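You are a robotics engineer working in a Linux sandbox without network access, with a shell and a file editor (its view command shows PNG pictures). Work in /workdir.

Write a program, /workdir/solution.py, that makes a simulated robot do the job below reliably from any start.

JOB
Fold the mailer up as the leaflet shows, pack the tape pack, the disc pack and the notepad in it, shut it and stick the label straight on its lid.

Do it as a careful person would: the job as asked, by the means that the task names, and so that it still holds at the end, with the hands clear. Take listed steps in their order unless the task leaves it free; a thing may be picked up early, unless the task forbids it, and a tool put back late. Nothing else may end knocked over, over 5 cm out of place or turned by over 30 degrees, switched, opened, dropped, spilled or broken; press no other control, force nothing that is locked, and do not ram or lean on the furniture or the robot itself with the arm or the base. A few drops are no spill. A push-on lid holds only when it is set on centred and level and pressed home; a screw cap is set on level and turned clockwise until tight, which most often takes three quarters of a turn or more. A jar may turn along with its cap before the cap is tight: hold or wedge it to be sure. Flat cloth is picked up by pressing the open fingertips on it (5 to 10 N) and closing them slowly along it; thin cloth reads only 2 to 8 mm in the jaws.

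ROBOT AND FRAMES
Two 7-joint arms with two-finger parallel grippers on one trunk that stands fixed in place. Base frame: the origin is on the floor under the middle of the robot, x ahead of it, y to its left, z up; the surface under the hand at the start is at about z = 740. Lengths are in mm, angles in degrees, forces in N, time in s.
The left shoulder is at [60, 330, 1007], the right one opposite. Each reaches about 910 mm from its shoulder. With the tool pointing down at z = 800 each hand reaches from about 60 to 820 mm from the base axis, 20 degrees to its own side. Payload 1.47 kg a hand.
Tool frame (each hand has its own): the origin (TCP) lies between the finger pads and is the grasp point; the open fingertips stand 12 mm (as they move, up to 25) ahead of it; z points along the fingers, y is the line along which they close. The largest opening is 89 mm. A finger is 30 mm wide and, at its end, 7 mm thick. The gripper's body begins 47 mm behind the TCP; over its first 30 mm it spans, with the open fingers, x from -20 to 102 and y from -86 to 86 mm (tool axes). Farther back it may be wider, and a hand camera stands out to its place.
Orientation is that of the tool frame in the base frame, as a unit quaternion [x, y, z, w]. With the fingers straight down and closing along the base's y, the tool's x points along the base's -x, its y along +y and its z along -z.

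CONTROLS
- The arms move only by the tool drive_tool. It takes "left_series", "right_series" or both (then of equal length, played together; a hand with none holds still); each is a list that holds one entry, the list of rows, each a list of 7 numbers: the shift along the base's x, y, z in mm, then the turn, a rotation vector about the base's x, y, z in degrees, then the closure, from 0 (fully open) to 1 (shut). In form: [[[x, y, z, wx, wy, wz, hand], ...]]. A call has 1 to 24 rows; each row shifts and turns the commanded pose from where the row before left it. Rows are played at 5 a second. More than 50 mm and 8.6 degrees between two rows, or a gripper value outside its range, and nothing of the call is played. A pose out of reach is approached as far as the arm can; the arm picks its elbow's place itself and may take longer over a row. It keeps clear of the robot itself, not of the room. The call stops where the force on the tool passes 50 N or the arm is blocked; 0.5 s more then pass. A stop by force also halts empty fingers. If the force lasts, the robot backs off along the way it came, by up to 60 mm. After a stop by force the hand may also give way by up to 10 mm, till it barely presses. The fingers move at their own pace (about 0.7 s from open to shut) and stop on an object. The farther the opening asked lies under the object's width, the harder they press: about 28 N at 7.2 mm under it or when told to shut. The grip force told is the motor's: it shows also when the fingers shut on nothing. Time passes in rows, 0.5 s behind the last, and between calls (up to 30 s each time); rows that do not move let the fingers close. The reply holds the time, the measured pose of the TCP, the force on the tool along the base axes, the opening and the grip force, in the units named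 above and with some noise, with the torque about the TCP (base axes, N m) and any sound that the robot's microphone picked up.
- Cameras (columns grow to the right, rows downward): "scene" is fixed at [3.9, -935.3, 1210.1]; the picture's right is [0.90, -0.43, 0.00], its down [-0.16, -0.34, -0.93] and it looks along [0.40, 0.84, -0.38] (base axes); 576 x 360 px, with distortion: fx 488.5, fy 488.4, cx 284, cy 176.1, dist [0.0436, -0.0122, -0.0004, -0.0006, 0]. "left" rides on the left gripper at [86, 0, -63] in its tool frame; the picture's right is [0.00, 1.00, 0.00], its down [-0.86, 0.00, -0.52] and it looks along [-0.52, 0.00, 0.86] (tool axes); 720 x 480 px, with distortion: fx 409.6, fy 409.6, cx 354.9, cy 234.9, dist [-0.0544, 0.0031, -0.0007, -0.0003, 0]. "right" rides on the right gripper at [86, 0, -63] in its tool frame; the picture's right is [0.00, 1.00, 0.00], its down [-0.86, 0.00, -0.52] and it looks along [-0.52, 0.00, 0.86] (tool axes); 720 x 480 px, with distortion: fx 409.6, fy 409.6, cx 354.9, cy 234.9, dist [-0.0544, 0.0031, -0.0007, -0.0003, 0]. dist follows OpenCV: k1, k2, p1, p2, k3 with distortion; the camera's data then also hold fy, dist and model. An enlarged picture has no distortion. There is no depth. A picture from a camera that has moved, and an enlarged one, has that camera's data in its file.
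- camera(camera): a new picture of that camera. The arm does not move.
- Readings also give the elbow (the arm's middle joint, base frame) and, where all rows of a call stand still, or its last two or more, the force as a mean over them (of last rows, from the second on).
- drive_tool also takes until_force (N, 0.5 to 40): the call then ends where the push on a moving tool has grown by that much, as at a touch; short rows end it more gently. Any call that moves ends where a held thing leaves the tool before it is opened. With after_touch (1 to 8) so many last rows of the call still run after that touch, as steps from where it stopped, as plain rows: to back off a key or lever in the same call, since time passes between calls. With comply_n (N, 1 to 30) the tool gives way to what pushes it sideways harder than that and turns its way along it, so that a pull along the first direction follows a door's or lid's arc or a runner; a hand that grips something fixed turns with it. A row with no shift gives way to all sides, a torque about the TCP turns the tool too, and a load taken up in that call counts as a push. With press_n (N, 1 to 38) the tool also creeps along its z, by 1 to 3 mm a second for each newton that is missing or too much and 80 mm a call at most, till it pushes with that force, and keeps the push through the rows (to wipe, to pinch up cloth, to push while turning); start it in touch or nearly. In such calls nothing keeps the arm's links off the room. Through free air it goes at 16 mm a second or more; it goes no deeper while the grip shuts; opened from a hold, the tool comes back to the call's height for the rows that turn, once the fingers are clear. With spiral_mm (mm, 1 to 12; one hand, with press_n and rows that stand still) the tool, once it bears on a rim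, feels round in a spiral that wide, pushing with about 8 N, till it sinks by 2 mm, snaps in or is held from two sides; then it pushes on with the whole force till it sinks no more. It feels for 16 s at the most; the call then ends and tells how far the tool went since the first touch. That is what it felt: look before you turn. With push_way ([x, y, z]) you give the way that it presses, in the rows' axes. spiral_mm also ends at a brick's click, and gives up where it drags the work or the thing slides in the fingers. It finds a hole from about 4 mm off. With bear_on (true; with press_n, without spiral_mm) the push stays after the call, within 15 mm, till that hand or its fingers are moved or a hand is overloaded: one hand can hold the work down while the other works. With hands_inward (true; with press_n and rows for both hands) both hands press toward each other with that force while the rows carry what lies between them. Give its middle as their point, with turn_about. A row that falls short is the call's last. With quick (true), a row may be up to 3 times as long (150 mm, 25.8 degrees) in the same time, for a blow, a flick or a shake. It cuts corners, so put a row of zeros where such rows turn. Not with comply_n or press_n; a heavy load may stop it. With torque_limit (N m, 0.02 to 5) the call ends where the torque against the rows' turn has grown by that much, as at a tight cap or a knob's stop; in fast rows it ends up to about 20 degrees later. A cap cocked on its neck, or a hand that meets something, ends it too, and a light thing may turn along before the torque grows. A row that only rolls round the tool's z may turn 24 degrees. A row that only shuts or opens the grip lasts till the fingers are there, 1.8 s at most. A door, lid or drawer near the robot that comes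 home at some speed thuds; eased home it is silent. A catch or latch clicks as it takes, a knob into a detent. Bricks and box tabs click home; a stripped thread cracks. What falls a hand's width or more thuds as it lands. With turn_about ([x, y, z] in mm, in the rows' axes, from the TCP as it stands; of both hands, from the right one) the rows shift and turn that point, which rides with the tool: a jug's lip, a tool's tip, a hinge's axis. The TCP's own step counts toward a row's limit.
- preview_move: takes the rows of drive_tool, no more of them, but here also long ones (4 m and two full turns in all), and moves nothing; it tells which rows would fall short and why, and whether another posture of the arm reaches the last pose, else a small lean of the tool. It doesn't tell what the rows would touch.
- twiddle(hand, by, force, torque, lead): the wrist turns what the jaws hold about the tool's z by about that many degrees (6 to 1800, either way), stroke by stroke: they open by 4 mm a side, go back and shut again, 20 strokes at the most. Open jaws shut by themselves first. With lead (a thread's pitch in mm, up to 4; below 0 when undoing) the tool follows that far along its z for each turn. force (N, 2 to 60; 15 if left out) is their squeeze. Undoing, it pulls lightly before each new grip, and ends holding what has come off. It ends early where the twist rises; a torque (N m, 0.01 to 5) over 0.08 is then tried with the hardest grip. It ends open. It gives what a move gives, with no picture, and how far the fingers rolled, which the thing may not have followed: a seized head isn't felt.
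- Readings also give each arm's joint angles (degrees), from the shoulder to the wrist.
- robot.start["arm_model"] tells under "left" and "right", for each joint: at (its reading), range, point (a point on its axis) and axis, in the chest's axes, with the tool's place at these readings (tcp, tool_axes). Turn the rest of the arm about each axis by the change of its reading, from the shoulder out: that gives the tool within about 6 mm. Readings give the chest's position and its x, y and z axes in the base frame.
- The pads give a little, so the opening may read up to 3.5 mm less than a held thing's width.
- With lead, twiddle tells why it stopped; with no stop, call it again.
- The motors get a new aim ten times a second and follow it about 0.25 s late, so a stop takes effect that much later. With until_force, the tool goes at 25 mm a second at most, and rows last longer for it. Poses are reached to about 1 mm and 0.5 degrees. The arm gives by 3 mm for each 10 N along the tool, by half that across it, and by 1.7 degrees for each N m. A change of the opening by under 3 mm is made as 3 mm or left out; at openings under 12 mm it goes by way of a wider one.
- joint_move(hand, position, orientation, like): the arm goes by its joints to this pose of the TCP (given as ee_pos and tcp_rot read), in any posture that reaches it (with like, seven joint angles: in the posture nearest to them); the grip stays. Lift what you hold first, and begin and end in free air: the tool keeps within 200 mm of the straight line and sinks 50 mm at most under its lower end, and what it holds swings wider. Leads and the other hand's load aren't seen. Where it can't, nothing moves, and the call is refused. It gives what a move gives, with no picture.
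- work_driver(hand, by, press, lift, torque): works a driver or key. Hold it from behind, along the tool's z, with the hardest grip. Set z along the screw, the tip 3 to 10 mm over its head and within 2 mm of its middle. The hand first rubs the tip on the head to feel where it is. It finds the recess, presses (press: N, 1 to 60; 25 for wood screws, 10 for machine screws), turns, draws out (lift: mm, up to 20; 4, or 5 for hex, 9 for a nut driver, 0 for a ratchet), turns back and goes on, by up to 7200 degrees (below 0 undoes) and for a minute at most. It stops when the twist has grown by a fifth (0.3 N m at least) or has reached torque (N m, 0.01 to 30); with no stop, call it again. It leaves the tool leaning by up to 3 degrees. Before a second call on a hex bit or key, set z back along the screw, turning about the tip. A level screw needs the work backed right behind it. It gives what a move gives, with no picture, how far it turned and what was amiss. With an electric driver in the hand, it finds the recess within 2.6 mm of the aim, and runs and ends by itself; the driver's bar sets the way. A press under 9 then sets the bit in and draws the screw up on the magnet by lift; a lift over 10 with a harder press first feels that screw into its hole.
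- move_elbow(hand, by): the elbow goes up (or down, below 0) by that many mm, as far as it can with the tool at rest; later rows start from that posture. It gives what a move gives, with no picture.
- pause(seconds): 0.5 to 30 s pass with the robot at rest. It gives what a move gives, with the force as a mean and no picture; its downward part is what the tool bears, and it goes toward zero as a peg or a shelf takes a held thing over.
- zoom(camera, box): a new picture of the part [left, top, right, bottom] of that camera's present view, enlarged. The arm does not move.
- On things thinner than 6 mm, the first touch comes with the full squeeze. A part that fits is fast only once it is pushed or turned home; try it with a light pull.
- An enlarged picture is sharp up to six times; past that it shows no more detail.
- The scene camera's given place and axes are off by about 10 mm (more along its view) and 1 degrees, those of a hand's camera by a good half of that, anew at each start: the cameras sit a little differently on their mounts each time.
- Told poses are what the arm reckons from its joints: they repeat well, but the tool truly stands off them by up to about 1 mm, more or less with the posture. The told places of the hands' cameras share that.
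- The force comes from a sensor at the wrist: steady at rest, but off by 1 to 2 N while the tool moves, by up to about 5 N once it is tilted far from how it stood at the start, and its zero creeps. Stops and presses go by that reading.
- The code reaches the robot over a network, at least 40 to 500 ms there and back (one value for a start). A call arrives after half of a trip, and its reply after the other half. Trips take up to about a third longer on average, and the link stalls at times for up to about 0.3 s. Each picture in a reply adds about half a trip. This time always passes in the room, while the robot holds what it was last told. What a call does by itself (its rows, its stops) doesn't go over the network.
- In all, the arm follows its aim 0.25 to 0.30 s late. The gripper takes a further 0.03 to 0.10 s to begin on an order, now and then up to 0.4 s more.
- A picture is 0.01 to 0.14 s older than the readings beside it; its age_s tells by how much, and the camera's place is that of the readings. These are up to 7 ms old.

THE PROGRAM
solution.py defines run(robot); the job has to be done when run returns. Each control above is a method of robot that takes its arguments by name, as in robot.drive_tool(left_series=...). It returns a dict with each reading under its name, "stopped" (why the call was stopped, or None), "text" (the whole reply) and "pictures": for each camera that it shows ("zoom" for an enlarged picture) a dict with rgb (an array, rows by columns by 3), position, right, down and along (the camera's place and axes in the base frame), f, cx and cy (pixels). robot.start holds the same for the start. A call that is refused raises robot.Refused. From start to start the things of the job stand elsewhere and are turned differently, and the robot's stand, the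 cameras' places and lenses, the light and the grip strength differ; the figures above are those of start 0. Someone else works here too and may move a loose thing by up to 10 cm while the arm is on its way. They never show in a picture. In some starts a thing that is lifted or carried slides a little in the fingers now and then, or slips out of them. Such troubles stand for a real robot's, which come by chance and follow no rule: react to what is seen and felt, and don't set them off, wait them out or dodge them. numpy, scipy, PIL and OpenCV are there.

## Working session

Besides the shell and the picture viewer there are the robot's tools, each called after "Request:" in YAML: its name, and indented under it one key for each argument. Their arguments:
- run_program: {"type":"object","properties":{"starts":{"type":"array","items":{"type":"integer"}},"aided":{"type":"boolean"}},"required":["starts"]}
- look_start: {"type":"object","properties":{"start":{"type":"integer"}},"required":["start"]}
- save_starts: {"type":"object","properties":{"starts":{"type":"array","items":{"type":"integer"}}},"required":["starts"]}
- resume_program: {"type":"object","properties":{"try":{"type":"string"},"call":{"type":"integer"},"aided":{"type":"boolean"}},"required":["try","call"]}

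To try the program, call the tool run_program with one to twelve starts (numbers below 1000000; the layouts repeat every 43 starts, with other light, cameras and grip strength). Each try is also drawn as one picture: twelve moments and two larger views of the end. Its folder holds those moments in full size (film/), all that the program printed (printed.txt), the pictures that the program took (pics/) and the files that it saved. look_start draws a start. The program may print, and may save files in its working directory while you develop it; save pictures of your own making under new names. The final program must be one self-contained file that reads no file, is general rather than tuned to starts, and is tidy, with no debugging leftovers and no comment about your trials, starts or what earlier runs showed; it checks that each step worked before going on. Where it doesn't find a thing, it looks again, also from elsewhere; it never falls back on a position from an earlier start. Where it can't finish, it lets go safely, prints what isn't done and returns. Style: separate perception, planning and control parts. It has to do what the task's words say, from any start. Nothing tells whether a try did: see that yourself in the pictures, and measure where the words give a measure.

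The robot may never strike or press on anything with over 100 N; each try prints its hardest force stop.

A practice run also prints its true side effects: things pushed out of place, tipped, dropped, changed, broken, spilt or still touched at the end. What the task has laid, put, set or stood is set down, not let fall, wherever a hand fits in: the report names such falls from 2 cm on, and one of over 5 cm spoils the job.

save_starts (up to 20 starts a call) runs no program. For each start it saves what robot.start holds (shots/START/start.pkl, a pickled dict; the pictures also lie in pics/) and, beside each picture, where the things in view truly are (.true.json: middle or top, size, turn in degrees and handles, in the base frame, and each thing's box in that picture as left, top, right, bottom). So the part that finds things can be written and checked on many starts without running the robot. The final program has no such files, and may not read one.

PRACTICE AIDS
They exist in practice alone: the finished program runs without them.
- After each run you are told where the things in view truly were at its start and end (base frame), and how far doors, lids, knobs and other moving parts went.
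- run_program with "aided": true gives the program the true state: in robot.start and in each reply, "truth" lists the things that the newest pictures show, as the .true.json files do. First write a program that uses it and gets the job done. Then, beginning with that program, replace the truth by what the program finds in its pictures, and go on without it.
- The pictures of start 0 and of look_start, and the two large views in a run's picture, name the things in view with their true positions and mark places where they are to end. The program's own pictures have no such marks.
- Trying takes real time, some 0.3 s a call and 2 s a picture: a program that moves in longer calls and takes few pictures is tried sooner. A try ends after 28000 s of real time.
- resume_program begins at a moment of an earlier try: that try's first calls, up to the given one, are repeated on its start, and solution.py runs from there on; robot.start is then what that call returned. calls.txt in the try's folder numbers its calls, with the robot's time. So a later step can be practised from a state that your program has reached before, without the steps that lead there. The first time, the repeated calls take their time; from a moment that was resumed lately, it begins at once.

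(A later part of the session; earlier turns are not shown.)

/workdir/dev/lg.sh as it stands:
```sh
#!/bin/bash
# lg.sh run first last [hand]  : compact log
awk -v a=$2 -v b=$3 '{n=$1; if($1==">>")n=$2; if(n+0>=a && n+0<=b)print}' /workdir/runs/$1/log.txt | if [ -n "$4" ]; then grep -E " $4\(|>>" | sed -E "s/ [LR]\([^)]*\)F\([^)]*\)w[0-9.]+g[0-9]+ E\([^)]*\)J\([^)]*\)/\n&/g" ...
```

Request:
run_program:
  starts: [101,102,106,125,94,103]
  aided: true

```text
start 101: the program ran to its end; ended at 845 s after 383 calls; force stops 0; side effects: none; picture: runs/071_start101/film.png
truly, at the start (base frame, mm): mailer middle [517.0, -209.0, 741.0], turned -68.0 degrees; tape pack middle [390.0, 183.0, 756.0], turned -84.0 degrees; mailer inside top [520.0, -208.0, 743.0], turned -68.0 degrees; disc pack middle [490.0, 188.0, 756.0], turned -91.0 degrees; notepad middle [590.0, 193.0, 756.0], turned -82.0 degrees; label middle [453.0, -561.0, 815.0], turned -113.0 degrees; mailer front wall middle [426.0, -245.0, 741.0], turned to 0.0 degrees (shut 90.0, open 0.0); mailer right front ear middle [473.0, -364.0, 741.0], turned to -0.0 degrees (shut 90.0, open 0.0); mailer right outer wall middle [568.0, -340.0, 741.0], turned to 0.0 degrees (shut 90.0, open 0.0); mailer left front ear middle [380.0, -126.0, 741.0], turned to -0.0 degrees (shut 90.0, open 0.0); mailer back wall middle [608.0, -173.0, 741.0], turned to -0.0 degrees (shut 90.0, open 0.0); mailer right wall top middle [583.0, -377.0, 741.0], turned to 0.0 degrees (shut 90.0, open 0.0); mailer left outer wall middle [465.0, -79.0, 741.0], turned to 0.0 degrees (shut 90.0, open 0.0); mailer right back ear middle [653.0, -293.0, 741.0], turned to 0.0 degrees (shut 90.0, open 0.0); mailer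 left inner wall middle [436.0, -5.0, 741.0], turned to 0.0 degrees (shut 90.0, open 0.0); mailer right inner wall middle [597.0, -413.0, 741.0], turned to 0.0 degrees (shut 90.0, open 0.0)
truly, at the end (base frame, mm): label middle [467.0, -154.0, 815.0], turned -89.0 degrees; cream t-shirt middle [656.0, 448.0, 775.0], its own corners (two of the hem, then the upper outer ends) [[624.0, 437.0, 753.0], [650.0, 430.0, 746.0], [714.0, 362.0, 746.0], [629.0, 548.0, 747.0]], the middle of its top edge [700.0, 465.0, 747.0], 21% lying open; plywood tub middle [655.0, 450.0, 780.0], turned -90.0 degrees; goods board middle [490.0, 188.0, 744.0], turned -87.0 degrees; mailer right wall top middle [471.0, -235.0, 814.0], turned to 90.9 degrees (shut 90.0, open 0.0); label feeder middle [487.0, -575.0, 777.0], turned -113.0 degrees
truly, parts that move: mailer front wall turns from 90 (shut) to 0 (open) degrees: 0 at the start, 0 to 149.8 on the way, 89.4 at the end; mailer right front ear turns from 90 (shut) to 0 (open) degrees: -0 at the start, -33.9 to 144.8 on the way, 89.5 at the end; mailer right outer wall turns from 90 (shut) to 0 (open) degrees: 0 at the start, -0.3 to 90 on the way, 89.6 at the end; mailer left front ear turns from 90 (shut) to 0 (open) degrees: -0 at the start, -33.9 to 144.4 on the way, 89.5 at the end; mailer back wall turns from 90 (shut) to 0 (open) degrees: -0 at the start, -0 to 143.9 on the way, 90.7 at the end; mailer right wall top turns from 90 (shut) to 0 (open) degrees: 0 at the start, 0 to 98.4 on the way, 90.9 at the end; mailer left outer wall turns from 90 (shut) to 0 (open) degrees: 0 at the start, 0 to 90.3 on the way, 89.6 at the end; mailer right back ear turns from 90 (shut) to 0 (open) degrees: 0 at the start, -5.1 to 149.7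 on the way, 89.6 at the end
DONE 10

start 102: the program ran to its end; ended at 809 s after 384 calls; force stops 0; side effects: none; picture: runs/071_start102/film.png
truly, at the start (base frame, mm): mailer middle [349.0, -86.0, 741.0], turned -66.0 degrees; tape pack middle [282.0, 253.0, 756.0], turned -87.0 degrees; mailer inside top [352.0, -85.0, 743.0], turned -66.0 degrees; disc pack middle [382.0, 254.0, 756.0], turned -94.0 degrees; notepad middle [482.0, 255.0, 756.0], turned -85.0 degrees; label middle [263.0, -345.0, 815.0], turned -105.0 degrees; goods board middle [382.0, 254.0, 744.0], turned -90.0 degrees; mailer left lid wing middle [480.0, 101.0, 741.0], turned to 0.0 degrees (shut 90.0, open 0.0); mailer left back ear middle [387.0, 69.0, 741.0], turned to 0.0 degrees (shut 90.0, open 0.0); mailer right outer wall middle [405.0, -215.0, 741.0], turned to 0.0 degrees (shut 90.0, open 0.0); mailer right wall top middle [421.0, -251.0, 741.0], turned to 0.0 degrees (shut 90.0, open 0.0); mailer right back ear middle [488.0, -165.0, 741.0], turned to 0.0 degrees (shut 90.0, open 0.0); mailer right inner wall middle [436.0, -287.0, 741.0], turned to 0.0 degrees (shut 90.0, open 0.0); mailer left inner wall middle [261.0, 115.0, 741.0], turned to 0.0 degrees (shut 90.0, open 0.0); mailer left wall top middle [277.0, 79.0, 741.0], turned to 0.0 degrees (shut 90.0, open 0.0); mailer right front ear middle [311.0, -242.0, 741.0], turned to -0.0 degrees (shut 90.0, open 0.0)
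truly, at the end (base frame, mm): label middle [491.0, -77.0, 814.0], turned -91.0 degrees; cream t-shirt middle [556.0, 549.0, 775.0], its own corners (two of the hem, then the upper outer ends) [[524.0, 537.0, 753.0], [549.0, 531.0, 746.0], [614.0, 463.0, 746.0], [528.0, 649.0, 747.0]], the middle of its top edge [599.0, 566.0, 747.0], 21% lying open; plywood tub middle [555.0, 550.0, 780.0], turned -90.0 degrees; goods board middle [382.0, 254.0, 744.0], turned -90.0 degrees; label feeder middle [299.0, -354.0, 777.0], turned -105.0 degrees
truly, parts that move: mailer left lid wing turns from 90 (shut) to 0 (open) degrees: 0 at the start, -0.1 to 155.1 on the way, 91.8 at the end; mailer left back ear turns from 90 (shut) to 0 (open) degrees: 0 at the start, -18.4 to 146.7 on the way, 89.6 at the end; mailer right outer wall turns from 90 (shut) to 0 (open) degrees: 0 at the start, -0.1 to 90.3 on the way, 89.6 at the end; mailer right wall top turns from 90 (shut) to 0 (open) degrees: 0 at the start, 0 to 98 on the way, 90.2 at the end; mailer right back ear turns from 90 (shut) to 0 (open) degrees: 0 at the start, -6 to 146.6 on the way, 89.6 at the end; mailer right inner wall turns from 90 (shut) to 0 (open) degrees: 0 at the start, 0 to 108.6 on the way, 89.2 at the end; mailer left inner wall turns from 90 (shut) to 0 (open) degrees: 0 at the start, 0 to 109.2 on the way, 89.9 at the end; mailer left wall top turns from 90 (shut) to 0 (open) degrees: 0 at the start, 0 to 98.2 on the way, 89.6 at the end
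DONE 10

start 106: the program ran to its end; ended at 809 s after 392 calls; force stops 0; side effects: none; picture: runs/071_start106/film.png
truly, at the start (base frame, mm): mailer middle [407.0, -138.0, 741.0], turned -62.0 degrees; tape pack middle [318.0, 242.0, 756.0], turned -89.0 degrees; mailer inside top [410.0, -136.0, 743.0], turned -62.0 degrees; disc pack middle [418.0, 239.0, 756.0], turned -96.0 degrees; notepad middle [518.0, 236.0, 756.0], turned -87.0 degrees; label middle [434.0, -459.0, 815.0], turned -83.0 degrees; goods board middle [418.0, 239.0, 744.0], turned -92.0 degrees; mailer left lid wing middle [522.0, 59.0, 741.0], turned to 0.0 degrees (shut 90.0, open 0.0); mailer left back ear middle [431.0, 20.0, 741.0], turned to 0.0 degrees (shut 90.0, open 0.0); mailer left inner wall middle [303.0, 55.0, 741.0], turned to 0.0 degrees (shut 90.0, open 0.0); mailer right front ear middle [382.0, -296.0, 741.0], turned to -0.0 degrees (shut 90.0, open 0.0); mailer left wall top middle [322.0, 20.0, 741.0], turned to 0.0 degrees (shut 90.0, open 0.0); mailer right outer wall middle [473.0, -261.0, 741.0], turned to 0.0 degrees (shut 90.0, open 0.0); mailer front wall middle [321.0, -184.0, 741.0], turned to 0.0 degrees (shut 90.0, open 0.0); mailer right wall top middle [492.0, -296.0, 741.0], turned to 0.0 degrees (shut 90.0, open 0.0); mailer left outer wall middle [340.0, -15.0, 741.0], turned to 0.0 degrees (shut 90.0, open 0.0)
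truly, at the end (base frame, mm): mailer middle [445.0, -92.0, 741.0], turned -88.0 degrees; label middle [421.0, -387.0, 785.0], turned 37.0 degrees; cream t-shirt middle [606.0, 499.0, 775.0], its own corners (two of the hem, then the upper outer ends) [[574.0, 487.0, 753.0], [600.0, 481.0, 746.0], [664.0, 413.0, 746.0], [578.0, 599.0, 747.0]], the middle of its top edge [649.0, 516.0, 747.0], 21% lying open; plywood tub middle [605.0, 500.0, 780.0], turned -90.0 degrees; goods board middle [417.0, 240.0, 744.0], turned -91.0 degrees; label feeder middle [471.0, -454.0, 777.0], turned -83.0 degrees; mailer right wall top middle [448.0, -193.0, 814.0], turned to 90.9 degrees (shut 90.0, open 0.0)
truly, parts that move: mailer left lid wing turns from 90 (shut) to 0 (open) degrees: 0 at the start, -0.1 to 156.9 on the way, 92.5 at the end; mailer left back ear turns from 90 (shut) to 0 (open) degrees: 0 at the start, -19.8 to 154.9 on the way, 89.6 at the end; mailer left inner wall turns from 90 (shut) to 0 (open) degrees: 0 at the start, 0 to 109.4 on the way, 88.4 at the end; mailer right front ear turns from 90 (shut) to 0 (open) degrees: -0 at the start, -35.5 to 144.6 on the way, 89.5 at the end; mailer left wall top turns from 90 (shut) to 0 (open) degrees: 0 at the start, 0 to 98.2 on the way, 91 at the end; mailer right outer wall turns from 90 (shut) to 0 (open) degrees: 0 at the start, 0 to 90.2 on the way, 89.6 at the end; mailer front wall turns from 90 (shut) to 0 (open) degrees: 0 at the start, 0 to 150.1 on the way, 89.3 at the end; mailer right wall top turns from 90 (shut) to 0 (open) degrees: 0 at the start, -0.2 to 98 on the way, 90.9 at the end
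FAILED 391 Failure the label is not to be seen on the lid ['press_on']

start 125: the program ran to its end; ended at 860 s after 392 calls; force stops 0; side effects: none; picture: runs/071_start125/film.png
truly, at the start (base frame, mm): mailer middle [363.0, 8.0, 741.0], turned -88.0 degrees; tape pack middle [307.0, 382.0, 756.0], turned -85.0 degrees; mailer inside top [367.0, 8.0, 743.0], turned -88.0 degrees; disc pack middle [407.0, 386.0, 756.0], turned -92.0 degrees; notepad middle [507.0, 389.0, 756.0], turned -83.0 degrees; label middle [263.0, -344.0, 815.0], turned -74.0 degrees; mailer right back ear middle [465.0, -116.0, 741.0], turned to 0.0 degrees (shut 90.0, open 0.0); mailer back wall middle [461.0, 12.0, 741.0], turned to -0.0 degrees (shut 90.0, open 0.0); mailer right outer wall middle [369.0, -132.0, 741.0], turned to 0.0 degrees (shut 90.0, open 0.0); mailer right lid wing middle [563.0, -104.0, 741.0], turned to 0.0 degrees (shut 90.0, open 0.0); goods board middle [407.0, 386.0, 744.0], turned -88.0 degrees; mailer right wall top middle [371.0, -172.0, 741.0], turned to 0.0 degrees (shut 90.0, open 0.0); mailer lid middle [558.0, 16.0, 741.0], turned to -0.0 degrees (shut 90.0, open 0.0); mailer right inner wall middle [373.0, -211.0, 741.0], turned to 0.0 degrees (shut 90.0, open 0.0); mailer right front ear middle [272.0, -124.0, 741.0], turned to -0.0 degrees (shut 90.0, open 0.0); cream t-shirt middle [556.0, 649.0, 775.0], its own corners (two of the hem, then the upper outer ends) [[524.0, 637.0, 753.0], [549.0, 631.0, 746.0], [614.0, 563.0, 746.0], [528.0, 749.0, 747.0]], the middle of its top edge [599.0, 666.0, 747.0], 21% lying open
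truly, at the end (base frame, mm): label middle [460.0, -61.0, 814.0], turned -91.0 degrees; goods board middle [407.0, 386.0, 744.0], turned -88.0 degrees; cream t-shirt middle [556.0, 649.0, 775.0], its own corners (two of the hem, then the upper outer ends) [[524.0, 637.0, 753.0], [549.0, 631.0, 746.0], [614.0, 563.0, 746.0], [528.0, 749.0, 747.0]], the middle of its top edge [599.0, 666.0, 747.0], 21% lying open; plywood tub middle [555.0, 650.0, 780.0], turned -90.0 degrees; mailer left wall top middle [458.0, 59.0, 815.0], turned to 89.7 degrees (shut 90.0, open 0.0)
truly, parts that move: mailer right back ear turns from 90 (shut) to 0 (open) degrees: 0 at the start, -6.5 to 151.1 on the way, 89.6 at the end; mailer back wall turns from 90 (shut) to 0 (open) degrees: -0 at the start, -0 to 144.5 on the way, 90.7 at the end; mailer right outer wall turns from 90 (shut) to 0 (open) degrees: 0 at the start, 0 to 90.3 on the way, 89.6 at the end; mailer right lid wing turns from 90 (shut) to 0 (open) degrees: 0 at the start, -1.1 to 153.6 on the way, 90.7 at the end; mailer right wall top turns from 90 (shut) to 0 (open) degrees: 0 at the start, 0 to 97.3 on the way, 91.4 at the end; mailer lid turns from 90 (shut) to 0 (open) degrees: -0 at the start, -1.6 to 91.5 on the way, 91.5 at the end; mailer right inner wall turns from 90 (shut) to 0 (open) degrees: 0 at the start, 0 to 108.1 on the way, 88 at the end; mailer right front ear turns from 90 (shut) to 0 (open) degrees: -0 at the start, -35.2 to 141.2 on the way, 89.5 at the end
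DONE 10

start 94: the program ran to its end; ended at 761 s after 388 calls; force stops 0; side effects: none; picture: runs/071_start94/film.png
truly, at the start (base frame, mm): mailer middle [474.0, -205.0, 741.0], turned -100.0 degrees; tape pack middle [376.0, 179.0, 756.0], turned -89.0 degrees; mailer inside top [478.0, -205.0, 743.0], turned -100.0 degrees; disc pack middle [476.0, 174.0, 756.0], turned -96.0 degrees; notepad middle [576.0, 170.0, 756.0], turned -87.0 degrees; label middle [425.0, -569.0, 815.0], turned -102.0 degrees; mailer right outer wall middle [449.0, -342.0, 741.0], turned to 0.0 degrees (shut 90.0, open 0.0); mailer right wall top middle [442.0, -381.0, 741.0], turned to 0.0 degrees (shut 90.0, open 0.0); mailer right front ear middle [356.0, -313.0, 741.0], turned to -0.0 degrees (shut 90.0, open 0.0); mailer left front ear middle [402.0, -62.0, 741.0], turned to -0.0 degrees (shut 90.0, open 0.0); mailer right inner wall middle [435.0, -420.0, 741.0], turned to 0.0 degrees (shut 90.0, open 0.0); goods board middle [476.0, 174.0, 744.0], turned -92.0 degrees; mailer left inner wall middle [514.0, 11.0, 741.0], turned to 0.0 degrees (shut 90.0, open 0.0); mailer left wall top middle [507.0, -28.0, 741.0], turned to 0.0 degrees (shut 90.0, open 0.0); mailer right back ear middle [546.0, -348.0, 741.0], turned to 0.0 degrees (shut 90.0, open 0.0); mailer left outer wall middle [499.0, -67.0, 741.0], turned to 0.0 degrees (shut 90.0, open 0.0)
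truly, at the end (base frame, mm): label middle [470.0, -168.0, 814.0], turned -90.0 degrees; cream t-shirt middle [656.0, 449.0, 775.0], its own corners (two of the hem, then the upper outer ends) [[624.0, 437.0, 753.0], [650.0, 431.0, 746.0], [714.0, 363.0, 746.0], [628.0, 549.0, 747.0]], the middle of its top edge [699.0, 466.0, 747.0], 21% lying open; plywood tub middle [655.0, 450.0, 780.0], turned -90.0 degrees; sponge middle [130.0, 538.0, 876.0]; goods board middle [476.0, 175.0, 744.0], turned -92.0 degrees; mailer right wall top middle [471.0, -249.0, 814.0], turned to 91.4 degrees (shut 90.0, open 0.0); label feeder middle [461.0, -577.0, 777.0], turned -102.0 degrees; mailer right lid wing middle [472.0, -240.0, 785.0], turned to 91.1 degrees (shut 90.0, open 0.0); mailer right outer wall middle [471.0, -252.0, 778.0], turned to 89.6 degrees (shut 90.0, open 0.0)
truly, parts that move: mailer right outer wall turns from 90 (shut) to 0 (open) degrees: 0 at the start, 0 to 90.3 on the way, 89.6 at the end; mailer right wall top turns from 90 (shut) to 0 (open) degrees: 0 at the start, -0.1 to 98 on the way, 91.4 at the end; mailer right front ear turns from 90 (shut) to 0 (open) degrees: -0 at the start, -30.5 to 143.7 on the way, 89.5 at the end; mailer left front ear turns from 90 (shut) to 0 (open) degrees: -0 at the start, -30.5 to 144.2 on the way, 89.5 at the end; mailer right inner wall turns from 90 (shut) to 0 (open) degrees: 0 at the start, -0.1 to 108.9 on the way, 88 at the end; mailer left inner wall turns from 90 (shut) to 0 (open) degrees: 0 at the start, 0 to 110.2 on the way, 92.2 at the end; mailer left wall top turns from 90 (shut) to 0 (open) degrees: 0 at the start, 0 to 98.3 on the way, 87.2 at the end; mailer right back ear turns from 90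 (shut) to 0 (open) degrees: 0 at the start, -6.2 to 149.7 on the way, 89.6 at the end
DONE 10

start 103: the program ran to its end; ended at 821 s after 380 calls; force stops 0; side effects: none; picture: runs/071_start103/film.png
truly, at the start (base frame, mm): mailer middle [518.0, -71.0, 741.0], turned -120.0 degrees; tape pack middle [362.0, 295.0, 756.0], turned -87.0 degrees; mailer inside top [521.0, -73.0, 743.0], turned -120.0 degrees; disc pack middle [462.0, 295.0, 756.0], turned -94.0 degrees; notepad middle [562.0, 295.0, 756.0], turned -85.0 degrees; label middle [473.0, -413.0, 815.0], turned -83.0 degrees; goods board middle [462.0, 295.0, 744.0], turned -90.0 degrees; mailer right outer wall middle [448.0, -193.0, 741.0], turned to 0.0 degrees (shut 90.0, open 0.0); mailer right front ear middle [370.0, -134.0, 741.0], turned to -0.0 degrees (shut 90.0, open 0.0); mailer right wall top middle [429.0, -227.0, 741.0], turned to 0.0 degrees (shut 90.0, open 0.0); mailer front wall middle [433.0, -23.0, 741.0], turned to 0.0 degrees (shut 90.0, open 0.0); mailer right back ear middle [539.0, -230.0, 741.0], turned to 0.0 degrees (shut 90.0, open 0.0); mailer right inner wall middle [409.0, -261.0, 741.0], turned to 0.0 degrees (shut 90.0, open 0.0); mailer back wall middle [603.0, -119.0, 741.0], turned to -0.0 degrees (shut 90.0, open 0.0); mailer left front ear middle [496.0, 88.0, 741.0], turned to -0.0 degrees (shut 90.0, open 0.0); mailer left outer wall middle [587.0, 51.0, 741.0], turned to 0.0 degrees (shut 90.0, open 0.0)
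truly, at the end (base frame, mm): label middle [468.0, -94.0, 814.0], turned -90.0 degrees; goods board middle [462.0, 295.0, 744.0], turned -90.0 degrees; cream t-shirt middle [656.0, 549.0, 775.0], its own corners (two of the hem, then the upper outer ends) [[624.0, 537.0, 753.0], [649.0, 531.0, 746.0], [714.0, 463.0, 746.0], [628.0, 649.0, 747.0]], the middle of its top edge [699.0, 566.0, 747.0], 21% lying open; plywood tub middle [655.0, 550.0, 780.0], turned -90.0 degrees; label feeder middle [509.0, -408.0, 777.0], turned -83.0 degrees; sponge middle [130.0, 638.0, 876.0]
truly, parts that move: mailer right outer wall turns from 90 (shut) to 0 (open) degrees: 0 at the start, 0 to 90.2 on the way, 89.6 at the end; mailer right front ear turns from 90 (shut) to 0 (open) degrees: -0 at the start, -31.5 to 144 on the way, 89.5 at the end; mailer right wall top turns from 90 (shut) to 0 (open) degrees: 0 at the start, 0 to 98.5 on the way, 89.9 at the end; mailer front wall turns from 90 (shut) to 0 (open) degrees: 0 at the start, 0 to 149.2 on the way, 89.4 at the end; mailer right back ear turns from 90 (shut) to 0 (open) degrees: 0 at the start, -7.4 to 146.4 on the way, 89.6 at the end; mailer right inner wall turns from 90 (shut) to 0 (open) degrees: 0 at the start, 0 to 109.1 on the way, 89.6 at the end; mailer back wall turns from 90 (shut) to 0 (open) degrees: -0 at the start, -0 to 145.1 on the way, 90.7 at the end; mailer left front ear turns from 90 (shut) to 0 (open) degrees: -0 at the start, -31.5 to 143.7 on the way, 89.5 at the end
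DONE 10
```

```bash
cd /workdir; python3 dev/rep.py 071
```

```text
start101 ag>=0.83 err<=2.9 85/85 82/82 79/79 87/87 74/74 74/74 72/72 89/90 81/79 84/92 | bel (array([ 0.4, -1.7]), '0.0') | ['CK 10 383 t 844.5 box 467,-130 1']
     27 SPOT take_stock label None
     L elbow max y (346, 1304, '290take_wall')  (([-3.,  0.]), '-0.5')  droop (([ 1.2, -0.4]), '-0.9') L:j5=163@85overfold j6=-4@139fold_ear R:j7=-164@270take_wal
start102 ag>=0.86 err<=2.1 87/86 82/82 73/74 87/86 75/75 74/74 72/72 90/90 82/86 84/92 | bel (array([-0.2,  0.4]), '0.5') | ['CK 10 384 t 808.6 box 488,-54 0']
     27 SPOT take_stock label None
     >> 321 stopped in row 3 (right hand): the held thing left the tool; the commanded pose is now the measured one
     L elbow max y (381, 1265, '57lift_front_w')  (([-3., -0.]), '0.0')  droop (([-1.3,  1.1]), '1.7') L:j5=172@85overfold R:
start103 ag>=0.85 err<=2.6 84/84 83/83 78/78 87/87 73/74 71/70 72/72 88/90 82/86 84/92 | el (array([ 0.4, -0.9]), '-0.5') | ['CK 10 380 t 820.8 box 466,-71 0']
     >> 317 stopped in row 3 (right hand): the held thing left the tool; the commanded pose is now the measured one
     L elbow max y (355, 1303, '286take_wall')  (([-1.5,  0. ]), '-0.5')  droop (([1.4, 1.2]), '1.1') L:j7=-165@181raise_si R:
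start106 ag>=0.85 err<=2.5 86/86 82/83 79/80 86/87 73/72 71/71 72/72 89/90 82/84 85/92 | 391 SPOT press_on label None | ['CK 9 361 t 767.2 box 467,-70 1']
     27 SPOT take_stock label None
     231 CONF disc pack None
     391 SPOT press_on label None
     FAILED the label is not to be seen on the lid
     L elbow max y (364, 1294, '57lift_front_w')  (([-1.5,  0. ]), '0.0')  droop (([3.7, 4.2]), '0.0') L: R:j7=-163@198fold_rig
start125 ag>=0.86 err<=2.0 87/87 82/83 75/75 87/87 74/74 74/74 72/72 88/90 81/79 84/92 | bel (array([-0.9, -0.1]), '0.5') | ['CK 10 392 t 860.3 box 454,-39 -0']
     27 SPOT take_stock tape pack None
     27 SPOT take_stock tape pack None
     27 SPOT take_stock tape pack None
     27 SPOT take_stock tape pack None
     27 SPOT take_stock label None
     231 CONF disc pack None
     >> 329 stopped in row 3 (right hand): the held thing left the tool; the commanded pose is now the measured one
     L elbow max y (369, 1295, '299take_wall*')  (([-3.,  0.]), '0.0')  droop (([-2.8, -1.2]), '1.2') L: R:
start94 ag>=0.85 err<=2.3 85/85 82/82 79/78 87/87 73/73 72/72 71/71 89/90 81/80 84/92 | bel (array([-0. ,  1.2]), '0.0') | ['CK 10 388 t 761.3 box 466,-144 1']
     27 SPOT take_stock label None
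     L elbow max y (346, 1304, '295take_wall')  (([-3., -0.]), '0.0')  droop (([-0.9,  0.8]), '1.2') L:j5=165@85overfold j6=-4@139fold_ear R:j7=-167@275take_wal
```

```bash
cd /workdir; for s in 101 102 106 125 94 103; do echo "== $s"; grep -E "^[0-9]+ (tuck_in|shut)|SEE (tuck_in|shut|crease_flap_)" runs/071_start$s/log.txt | sed -E 's/ E\([^)]*\)J\([^)]*\)//g' | cut -c1-170; done
```

```text
== 101
307 SEE crease_flap_ ag 0.95 err [ 0.2 -1.3] -0.5 moved -1,2 lid -2/-1 flap 52/50
308 tuck_in* R(72,0,318)F(0,-1,1)w88.9g0  M(0,-1,1) -0 t0
309 tuck_in R(69,1,263)F(0,0,1)w61.9g0  
310 tuck_in R(38,0,165)F(-1,-1,5)w62.4g2 Lid=6 T=107 
311 tuck_in R(-28,1,87)F(-2,-2,10)w68.4g8 Lid=74 T=105 M(-5,-1,1) 1 t0
312 tuck_in R(-28,1,82)F(-2,-2,11)w70.7g10 Lid=78 T=102 
313 tuck_in R(-29,0,126)F(1,0,1)w80.9g0 T=99 
314 tuck_in R(-31,0,310)F(0,0,1)w80.9g0  
315 tuck_in* R(10,-114,321)F(0,0,1)w80.9g0  
316 tuck_in R(9,-113,324)F(1,0,1)w88.9g0  
317 SEE tuck_in ag 0.90 err [ 2.1 -2. ] -0.2 moved -7,1 lid 81/79
318 shut R(-40,-1,130)F(0,0,1)w69.2g0  M(2,-2,1) -0 t0
319 shut R(-40,1,81)F(1,0,2)w69.2g0 Lid=87 T=93 
320 shut R(-40,0,72)F(-2,-1,12)w70.5g3 Lid=92 T=88 
321 shut R(-40,0,107)F(1,0,1)w69.2g0  
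322 shut R(-40,0,310)F(1,0,1)w69.2g0  
323 shut* R(11,-114,318)F(1,0,1)w69.2g0  
324 shut R(9,-114,324)F(0,0,1)w88.9g0  
325 SEE shut ag 0.98 err [ 0.4 -1.8] 0.0 moved 2,0 lid 84/92
== 102
307 SEE crease_flap_ ag 0.93 err [-0.6  0.1] -0.1 moved 1,0 lid -2/-1 flap 51/50
308 tuck_in* R(33,-22,318)F(0,0,0)w88.5g0  M(-1,0,1) -0 t0
309 tuck_in R(70,1,265)F(0,0,1)w62.3g0  
310 tuck_in R(37,0,164)F(-1,0,4)w62.7g2 Lid=7 T=107 
311 tuck_in R(-30,1,82)F(0,0,4)w68.0g1 B=91 Lid=81 T=98 M(-3,1,1) -0 t0
312 tuck_in R(-30,1,77)F(0,0,4)w68.0g1 Lid=86 T=93 
313 tuck_in R(-30,0,125)F(0,0,0)w80.6g0  M(-3,0,1) -0 t0
314 tuck_in R(-30,0,310)F(0,0,0)w80.6g0  
315 tuck_in* R(11,-114,321)F(0,0,0)w80.6g0  
316 tuck_in R(9,-113,325)F(0,0,0)w88.5g0  
317 SEE tuck_in ag 0.94 err [ 1.7 -1.3] -0.4 moved -4,1 lid 82/86
318 shut R(-40,0,130)F(0,0,0)w69.5g0  M(2,-1,1) -0 t0
319 shut R(-40,0,81)F(1,1,2)w69.5g0  
320 shut R(-40,0,71)F(-3,-1,12)w71.1g4 Lid=92 T=88 M(2,0,1) -0 t0
321 shut R(-41,-1,83)F(0,0,0)w69.5g0  
322 shut R(-39,0,112)F(0,0,0)w69.5g0  
323 shut R(-40,-1,310)F(0,0,0)w69.5g0  
324 shut* R(11,-114,318)F(0,0,1)w69.5g0  
325 shut R(10,-114,325)F(0,0,0)w88.5g0  
326 SEE shut ag 1.00 err [ 0.5 -0.2] -0.1 moved 1,0 lid 84/92
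== 106
315 SEE crease_flap_ ag 0.97 err [-0.7 -0.9] 0.5 moved -1,1 lid -1/-1 flap 53/51
316 tuck_in* R(53,-10,318)F(0,1,0)w88.8g0  M(-1,-1,1) 0 t0
317 tuck_in R(70,0,263)F(0,0,1)w61.6g0  
318 tuck_in R(37,0,164)F(-1,0,4)w62.4g2 Lid=7 T=108 
319 tuck_in R(-29,1,85)F(-1,0,7)w68.0g5 B=91 Lid=78 T=100 M(-5,-1,1) 0 t0
320 tuck_in R(-30,1,80)F(-1,0,8)w69.7g6 Lid=82 T=96 
321 tuck_in R(-30,1,126)F(0,0,0)w79.7g0 Lid=84 M(-4,-1,1) 0 t0
322 tuck_in R(-30,-1,309)F(0,0,0)w79.7g0  
323 tuck_in* R(10,-115,321)F(0,0,0)w79.7g0  
324 tuck_in R(10,-113,324)F(0,0,0)w88.3g0  
325 SEE tuck_in ag 0.97 err [ 1.4 -0.7] 0.1 moved -5,0 lid 82/84
326 shut R(-40,0,130)F(0,0,1)w71.6g0  M(1,-1,1) 0 t0
327 shut R(-40,0,81)F(0,1,2)w71.6g0 Lid=87 T=93 
328 shut R(-38,0,72)F(-3,-1,12)w69.1g4 Lid=92 T=88 
329 shut R(-40,0,108)F(0,0,1)w70.5g0  
330 shut R(-39,-1,309)F(1,0,0)w70.5g0  
331 shut* R(10,-114,318)F(0,0,0)w70.5g0  
332 shut R(10,-113,324)F(0,0,0)w88.3g0  
333 SEE shut ag 0.99 err [ 0.  -0.7] 0.4 moved 1,0 lid 85/92
== 125
315 SEE crease_flap_ ag 0.95 err [-0.7 -0.2] -0.0 moved 2,1 lid -2/-1 flap 50/49
316 tuck_in* R(54,-12,317)F(1,0,0)w88.8g0  M(-1,0,1) -0 t0
317 tuck_in R(68,0,264)F(0,0,1)w62.1g0  
318 tuck_in R(37,0,164)F(0,0,4)w62.7g2 Lid=7 T=107 
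319 tuck_in R(-29,1,85)F(0,1,6)w69.6g4 Lid=76 T=101 M(-5,0,1) -0 t0
320 tuck_in R(-28,0,82)F(-1,-1,10)w71.2g10 Lid=78 T=103 
321 tuck_in R(-30,0,127)F(0,0,0)w81.6g0 T=99 
322 tuck_in R(-30,0,309)F(0,0,0)w81.6g0  
323 tuck_in* R(10,-113,321)F(0,0,1)w81.6g0  
324 tuck_in R(11,-115,325)F(0,0,0)w88.8g0  
325 SEE tuck_in ag 0.95 err [ 2.  -0.4] -0.1 moved -7,0 lid 81/79
326 shut R(-41,0,129)F(0,0,0)w69.6g0  M(2,0,1) -0 t0
327 shut R(-40,0,81)F(0,-1,2)w70.1g0 Lid=86 T=93 
328 shut R(-40,0,72)F(-3,-1,11)w71.2g4 Lid=92 T=88 
329 shut R(-40,0,87)F(0,0,0)w69.6g0  
330 shut R(-40,0,112)F(0,0,0)w69.6g0  
331 shut R(-40,0,310)F(0,0,0)w69.6g0  
332 shut* R(10,-114,318)F(0,0,1)w69.6g0  
333 shut R(10,-114,324)F(0,0,1)w88.8g0  
334 SEE shut ag 0.99 err [ 0.6 -0.4] 0.2 moved 1,0 lid 84/92
== 94
312 SEE crease_flap_ ag 0.97 err [-0.8 -0.2] -0.6 moved 1,1 lid -2/-1 flap 51/50
313 tuck_in* R(72,1,318)F(0,0,0)w88.8g0  M(-1,0,1) -1 t0
314 tuck_in R(69,-1,265)F(0,-1,0)w62.4g0  
315 tuck_in R(37,0,163)F(-1,-1,4)w63.2g2 Lid=7 T=108 
316 tuck_in R(-29,1,83)F(-3,-2,8)w70.4g7 Lid=78 rWT=91 T=100 M(-6,0,2) 0 t0
317 tuck_in R(-28,1,81)F(-3,-2,12)w71.6g12 T=102 
318 tuck_in R(-30,1,125)F(0,0,0)w80.0g0 Lid=80 T=98 M(-6,0,1) 0 t0
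319 tuck_in R(-30,0,310)F(0,0,0)w80.0g0  
320 tuck_in* R(10,-115,321)F(0,0,0)w80.0g0  
321 tuck_in R(10,-113,324)F(0,0,0)w88.8g0  
322 SEE tuck_in ag 0.89 err [ 1.2 -1.5] -0.2 moved -7,1 lid 81/80
323 shut R(-40,1,130)F(-1,0,1)w71.2g0  M(1,-1,1) -0 t0
324 shut R(-40,0,81)F(0,0,1)w68.4g0 Lid=87 T=93 
325 shut R(-39,0,72)F(-5,-1,12)w70.4g4 Lid=92 T=88 
326 shut R(-40,-1,107)F(0,0,0)w68.4g0  
327 shut R(-39,0,310)F(0,0,0)w68.4g0  
328 shut* R(10,-115,318)F(0,0,0)w68.4g0  
329 shut R(10,-113,325)F(0,0,0)w88.8g0  
330 SEE shut ag 1.00 err [-0.5 -0.9] 0.2 moved 2,-1 lid 84/92
== 103
303 SEE crease_flap_ ag 0.96 err [-0.2 -0.7] 0.2 moved -1,0 lid -2/-1 flap 51/50
304 tuck_in* R(62,-5,317)F(1,0,-1)w88.4g0  M(0,-1,1) 0 t0
305 tuck_in R(69,0,264)F(1,0,-1)w61.6g0  
306 tuck_in R(37,0,163)F(0,0,3)w62.5g1 Lid=7 T=107 
307 tuck_in R(-30,0,82)F(0,0,3)w68.8g1 B=91 Lid=80 T=98 M(-3,-1,1) 0 t0
308 tuck_in R(-30,0,77)F(0,-1,3)w68.8g1 Lid=86 T=94 
309 tuck_in R(-30,-1,126)F(0,0,0)w80.5g0  
310 tuck_in R(-30,-1,310)F(0,0,-1)w80.5g0  
311 tuck_in* R(10,-113,322)F(0,0,0)w80.5g0  
312 tuck_in R(10,-115,324)F(0,0,0)w88.7g0  
313 SEE tuck_in ag 0.96 err [ 1.2 -0.2] -0.2 moved -4,-1 lid 82/86
314 shut R(-40,-1,130)F(0,0,0)w71.6g0  M(1,0,1) -0 t0
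315 shut R(-40,1,80)F(0,0,0)w69.7g0  
316 shut R(-39,0,71)F(-5,-1,13)w71.6g5 Lid=92 T=88 
317 shut R(-41,0,85)F(0,0,0)w69.7g0  
318 shut R(-39,0,111)F(0,0,0)w69.7g0  
319 shut R(-39,0,310)F(0,0,0)w69.7g0  
320 shut* R(10,-114,318)F(0,0,0)w69.7g0  
321 shut R(11,-114,324)F(0,0,0)w88.7g0  
322 SEE shut ag 0.98 err [-0.2 -0.4] -0.0 moved 1,0 lid 84/92
```

```bash
cd /workdir; W=230 dev/lg.sh 071_start106 334 366 | sed -E 's/ E\([^)]*\)J\([^)]*\)//g'; ls runs/071_start106 runs/071_start106/film | tr '\n' ' '; cat dev/drv.py | head -60
```

```text
334 find* R(-27,-413,310)F(0,0,0)w88.3g0  M(0,-1,1) 0 t0
335 find R(-27,-413,219)F(0,0,0)w88.3g0  
336 SPOT find label (array([ 0.2, -1.8]), '0.0')
337 approach R(-27,-413,430)F(0,0,0)w18.1g0  
338 approach* R(-80,-455,248)F(0,0,1)w18.1g0  
339 approach R(-60,-452,148)F(0,0,1)w18.1g0  
340 GLIMPSE (array([-1.5,  0. ]), '0.0')
341 approach R(-80,-455,78)F(0,0,1)w18.1g0  
342 peel R(-78,-430,76)F(0,0,1)w18.1g0  
343 peel R(-78,-431,77)F(-2,-2,1)w0.3g24  
344 peel R(-57,-419,125)F(0,0,1)w0.8g22  
345 peel R(-46,-413,146)F(0,0,1)w1.1g23  
346 peel R(-46,-411,177)F(0,0,1)w1.1g23  
347 fetch R(-41,-46,186)F(0,0,0)w1.1g24  
348 fetch* L(4,50,299)F(0,0,0)w34.3g0  
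349 fetch L(4,56,300)F(0,0,0)w88.8g0  
350 GLIMPSE droop (array([3.7, 4.2]), '0.0')
351 lay R(-15,-35,166)F(0,0,1)w1.6g23  
352 lay R(-46,-59,96)F(-2,-1,15)w1.6g23  M(-1,-2,1) 1 t0
353 lay L(9,-8,87)F(0,-1,0)w0.0g21  
354 lay L(8,-8,77)F(0,0,0)w0.0g21  
355 lay L(9,-9,77)F(-6,5,17)w0.0g22  M(-1,-3,1) 1 t0
356 lay R(-45,-59,98)F(6,-1,2)w14.0g0  M(0,-3,1) 0 t0
357 lay R(-77,-89,96)F(0,0,1)w14.0g0  M(-22,-21,1) 1 t0
358 lay L(8,-8,94)F(0,0,0)w0.0g21  M(-23,-20,1) 1 t0
359 lay R(-77,-238,197)F(0,0,1)w14.0g0  
360 withdraw R(-77,-237,240)F(0,0,1)w14.0g0  
361 withdraw* R(-20,-349,430)F(0,0,0)w14.0g0  
362 press_on L(0,-52,82)F(0,0,0)w0.0g21  
363 press_on L(0,-52,77)F(0,0,1)w0.0g21  M(-22,-20,1) 1 t0
364 press_on L(0,-52,97)F(0,0,0)w0.0g21  
365 press_on L(-32,-52,83)F(0,0,0)w0.0g21  
366 press_on L(-32,-52,76)F(0,0,1)w0.0g21  
runs/071_start106: calls.txt ck_0.pkl ck_1.pkl ck_2.pkl ck_3.pkl ck_4.pkl ck_5.pkl ck_6.pkl ck_7.pkl ck_8.pkl ck_9.pkl dbg_01.png film film.png log.txt look_004_take_stock.pkl look_006_take_stock.pkl look_009_take_stock.pkl look_012_take_stock.pkl look_016_take_stock.pkl look_020_take_stock.pkl look_023_take_stock.pkl look_027_take_stock.pkl look_031_take_stock.pkl look_038_lift_front_w.pkl look_040_lift_front_w.pkl look_042_lift_front_w.pkl look_062_take_up_fron.pkl look_095_stand_up_wal.pkl look_104_fold_ears.pkl look_126_fold_right_e.pkl look_135_fold_ears.pkl look_163_fold_left_si.pkl look_181_fold_right_s.pkl look_206_check_tray.pkl look_209_pick.pkl look_211_pick.pkl look_226_check_tray.pkl look_229_pick.pkl look_231_pick.pkl look_237_pick.pkl look_239_pick.pkl look_254_check_tray.pkl look_257_pick.pkl look_259_pick.pkl look_273_check_tray.pkl look_275_check_tray.pkl look_315_crease_flap_.pkl look_325_tuck_in.pkl look_333_shut.pkl look_336_find.pkl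 look_340_approach.pkl look_350_fetch.pkl look_389_press_on.pkl pics printed.txt rec.pkl solution.py  runs/071_start106/film: 00_0s.png 01_27s.png 02_68s.png 03_91s.png 04_149s.png 05_191s.png 06_268s.png 07_337s.png 08_471s.png 09_585s.png 10_767s.png 11_809s.png """development driver: truth, checkpoints, debug pictures"""
import glob, pickle, os, numpy as np, cv2
np.set_printoptions(precision=1,suppress=True,linewidth=220)
class Dev:
    def __init__(s,robot,offset=0):
        s.r=robot; s.start=robot.start; s.Refused=robot.Refused; s.n=offset; s.T={}; s.seen=set(); s.note(robot.start); s.k=0
    def note(s,r):
        if r.get('truth'):
            s.seen={t['name'] for t in r['truth']}
            for t in r['truth']: s.T[t['name']]=t
    def __getattr__(s,name):
        def f(**k):
            try: r=getattr(s.r,name)(**k)
            except s.Refused as err: print('   >>',s.n,'REFUSED',name,str(err)[:200],file=s.log); raise
            s.n+=1; s.note(r)
            if 'left_ee_pos' in r:
                with open('rec.pkl','ab') as fh: pickle.dump((s.n,name,k,{a:b for a,b in r.items() if a not in('pictures','truth')}),fh)
            if name in('drive_tool','joint_move','pause','move_elbow'):
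                extra=[l for l in r['text'].split('\n') if not l.startswith(('time','left_','right_','chest','left joints','right joints')) and 'as much as was asked' not in l and not l.startswith('stops so far')]
                if extra: print('   >>',s.n,' | '.join(extra)[:260],file=s.log)
            return r
        return f
SHORT={'front wall':'F','back wall':'B','lid':'Lid','tuck flap':'T'}
def angles(d):
    o=[]
    for n,t in sorted(d.T.items()):
        if 'now' in t and abs(t['now'])>.9:
            m=n[7:]; o.append(SHORT.get(m) or m[0]+''.join(w[0] for w in m.split()[1:]).upper())
            o[-1]+=('=' if n in d.seen else '?')+'%.0f'%t['now']
    return ' '.join(o)
```

```bash
cd /workdir; for s in 101 102 125 94 103; do echo "== $s"; grep -E "^[0-9]+ (peel|lay) " runs/071_start$s/log.txt | sed -E 's/ E\([^)]*\)J\([^)]*\)//g' | cut -c1-120; done; cat dev/peel.py | head -40; cat dev/exp_peel.py
```

```text
== 101
334 peel R(-77,-443,77)F(1,1,2)w18.5g0  
335 peel R(-78,-444,77)F(-2,1,3)w0.5g24  
336 peel R(-53,-444,125)F(1,1,2)w0.0g23  
337 peel R(-40,-444,147)F(1,1,2)w0.0g22  
338 peel R(-41,-444,176)F(1,1,2)w0.0g22  
343 lay R(-13,-30,167)F(1,0,2)w0.0g22  
344 lay R(-45,-55,90)F(1,0,3)w0.0g22  
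345 lay L(8,-8,87)F(0,-1,1)w0.0g21 Lid=90 T=90 M(-1,-1,1) 0 t0
346 lay L(8,-9,77)F(-1,-1,2)w0.0g22  
347 lay L(9,-9,77)F(-3,3,15)w0.0g22  M(0,-2,1) 0 t0
348 lay R(-45,-55,97)F(1,1,2)w13.5g0 Lid=92 T=88 M(0,-3,1) 0 t0
349 lay R(-73,-84,97)F(1,0,2)w13.5g0  
350 lay L(8,-8,95)F(-1,-1,2)w0.0g20  
351 lay R(-71,-234,196)F(1,1,2)w13.5g0  
== 102
335 peel R(-277,-314,78)F(0,0,0)w17.5g0  
336 peel R(-278,-315,77)F(-3,-4,3)w0.4g24  
337 peel R(-254,-309,124)F(0,0,1)w0.4g23  
338 peel R(-241,-307,146)F(0,0,1)w0.4g24  
339 peel R(-241,-307,176)F(0,0,0)w0.4g24  
344 lay R(-12,-31,167)F(0,0,0)w0.4g24  
345 lay R(-44,-55,89)F(0,0,0)w0.4g23  
346 lay L(7,-8,86)F(0,0,0)w0.0g23  
347 lay L(8,-8,77)F(-1,0,1)w0.0g22  
348 lay L(9,-9,76)F(-7,4,16)w0.0g21  M(0,-1,1) -0 t0
349 lay R(-45,-54,96)F(0,0,1)w14.1g0  
350 lay R(-74,-83,97)F(0,0,0)w14.1g0  
351 lay L(8,-8,96)F(0,0,-1)w0.0g23  
352 lay R(-79,-233,195)F(0,0,1)w14.1g0  
== 125
343 peel R(-224,-352,77)F(0,1,0)w17.9g0  
344 peel R(-223,-352,77)F(0,1,1)w0.3g20  
345 peel R(-206,-337,124)F(0,1,1)w0.3g20  
346 peel R(-197,-328,146)F(-1,1,0)w0.3g20  
347 peel R(-196,-329,177)F(0,1,0)w0.3g21  
352 lay R(-10,-30,166)F(0,1,0)w0.3g20  
353 lay R(-41,-52,90)F(0,1,0)w0.3g20  
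354 lay L(7,-8,86)F(0,1,0)w0.0g18  
355 lay L(8,-8,77)F(0,0,1)w0.0g19  
356 lay L(9,-8,76)F(-5,5,17)w0.0g19  
357 lay R(-43,-52,96)F(0,1,0)w14.1g0  
358 lay R(-71,-81,97)F(0,1,0)w14.1g0  
359 lay L(8,-8,96)F(0,0,0)w0.0g19  
360 lay R(-75,-231,196)F(0,1,0)w14.1g0  
== 94
339 peel R(-98,-450,76)F(-2,0,-1)w18.0g0  
340 peel R(-98,-450,77)F(0,-3,-1)w0.4g17  
341 peel R(-75,-445,125)F(-2,0,-1)w0.4g18  
342 peel R(-61,-443,147)F(-2,0,-1)w0.4g18  
343 peel R(-63,-442,177)F(-2,1,-1)w0.4g18  
348 lay R(-11,-31,167)F(-2,0,-1)w0.4g18  
349 lay R(-43,-55,90)F(-2,0,0)w0.4g17  
350 lay L(8,-8,87)F(0,0,1)w0.0g18  
351 lay L(8,-8,77)F(0,0,1)w0.0g18  
352 lay L(9,-9,77)F(-6,5,16)w0.0g15  M(-1,-2,1) 0 t0
353 lay R(-45,-54,96)F(-2,0,-1)w14.0g0  
354 lay R(-74,-82,97)F(-2,0,-1)w14.0g0  
355 lay L(8,-8,95)F(0,0,0)w0.0g18  
356 lay R(-77,-233,197)F(-1,0,0)w14.0g0  
== 103
331 peel R(-35,-382,77)F(2,-1,1)w18.0g0  
332 peel R(-36,-383,76)F(2,-1,2)w0.4g22  
333 peel R(-17,-371,124)F(1,-1,1)w0.4g22  
334 peel R(-5,-364,147)F(2,-1,1)w0.4g22  
335 peel R(-5,-364,176)F(1,-1,1)w0.4g21  
340 lay R(-13,-32,166)F(1,-1,2)w0.4g21  
341 lay R(-47,-55,90)F(1,-1,1)w0.4g22  
342 lay L(8,-8,87)F(0,0,0)w0.0g21  
343 lay L(8,-8,78)F(0,0,1)w0.0g21  
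344 lay L(9,-9,77)F(-6,5,16)w0.0g20  M(1,-1,1) -0 t0
345 lay R(-47,-55,97)F(1,-1,2)w14.0g0  
346 lay R(-76,-83,97)F(1,-1,1)w14.0g0  
347 lay L(8,-8,97)F(0,0,0)w0.0g21  
348 lay R(-78,-233,197)F(1,-1,2)w14.0g0  
exec(open('dev/see.py').read())
import kin,re
for run in sorted(sum((glob.glob('runs/%s*'%a) for a in sys.argv[1:]),[])):
    fs=sorted(glob.glob(run+'/look_*_approach.pkl')) or sorted(glob.glob(run+'/look_*_find.pkl'))
    if not fs: continue
    d=pickle.load(open(fs[0],'rb')); T=d['T']['label']; L=Frame(T['centre'],T['yaw']+90); n0=int(re.search(r'look_(\d+)',fs[0])[1]); out=[]; f0=None
    for r in kin.records(run[5:]):
        if n0<r[0]<n0+12 and 'right_series' in r[2] and r[2]['right_series'][0][-1][6]>.99:
            q=r[3]; p=Pose.of_tool(np.array(q['right_ee_pos']),Rotation.from_quat(q['right_tcp_rot']),0,0); F=np.array(q['right_wrist_force'])
            if f0 is None: f0=F; out.append('tip %s'%L.local(p.tip))
            elif L.local(p.tip)[2]>105 or len(out)>2: break
            else: out.append('z%.0f F%s w%.1f'%(L.local(p.tip)[2],about_z(-L.heading).apply(F-f0),q['right_grip_width']))
    print(run[5:],'h%.0f'%L.heading,*out,[l.split('GLIMPSE')[1].strip().replace('array','') for l in open(run+'/log.txt') if 'GLIMPSE' in l][1:2])
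TIP,TILT,RUN=eval(open('/workdir/v/par.txt').read())
def run(robot):
    x=X(robot,resume=(RUN,'8')); a=x.arms; e=x.eyes; L=Labeller(a,e,x.site); T=x.d.T['label']; label=Frame(T['centre'],T['yaw']+90)
    L.slant=np.interp(wrap(label.heading),(10,30),(78,70))
    L.grip=lambda label,opening=0.0: label.pose(RIGHT,(*TIP,1.5),270-L.slant,vec(cos(L.slant),sin(L.slant))*-87,opening)
    L.find=lambda: (a.travel(RIGHT,overlook(RIGHT,label.point(90,-42,220),270-L.slant,0,label.heading)),label)[1]; e.glimpse=lambda *r:True
    L.approach(); grip=L.grip(label); a.move(RIGHT,L.grip(label,18),speed=40); a.move(RIGHT,grip,grip,grip); f0=a.force(RIGHT); out=[]
    def at(z):
        ahead=z*z/60 if z<20 else 6.7+0.6*(z-20)
        return grip.turned(grip.tip,spin(label.way(-.4,.9,0),TILT*np.interp(z,(0,20,55,80),(0,1,1,0)))).shifted(label.way(.9*ahead,.4*ahead,z))
    zs=[0,8,14,20,26,32,40,50,60,80]
    for z0,z1 in zip(zs,zs[1:]):
        a.move(RIGHT,*[at(z) for z in steps(z0,z1,2)[1:]],speed=20); out.append('%d:%s/%.1f'%(z1,I(about_z(-label.heading).apply(a.force(RIGHT)-f0)),a.width(RIGHT)))
    a.shift(RIGHT,0,0,20); goal=L.goal; flat=Frame(goal.point(4,8,100),goal.heading); a.move(RIGHT,L.grip(flat),speed=100)
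    v=e.view(LEFT,overlook(LEFT,flat.point(0,22,220),90,25,goal.heading)); s=find_drooping(v,flat,(92,100),flat.point(TIP[0]+7,TIP[1]-3,0)); T=x.d.T['label']
    print(TIP,TILT,*out,s and (flat.local(s.origin)[:2],'%.1f'%(s.heading-flat.heading)),T['tilt'],T['foot_top_z'])
```

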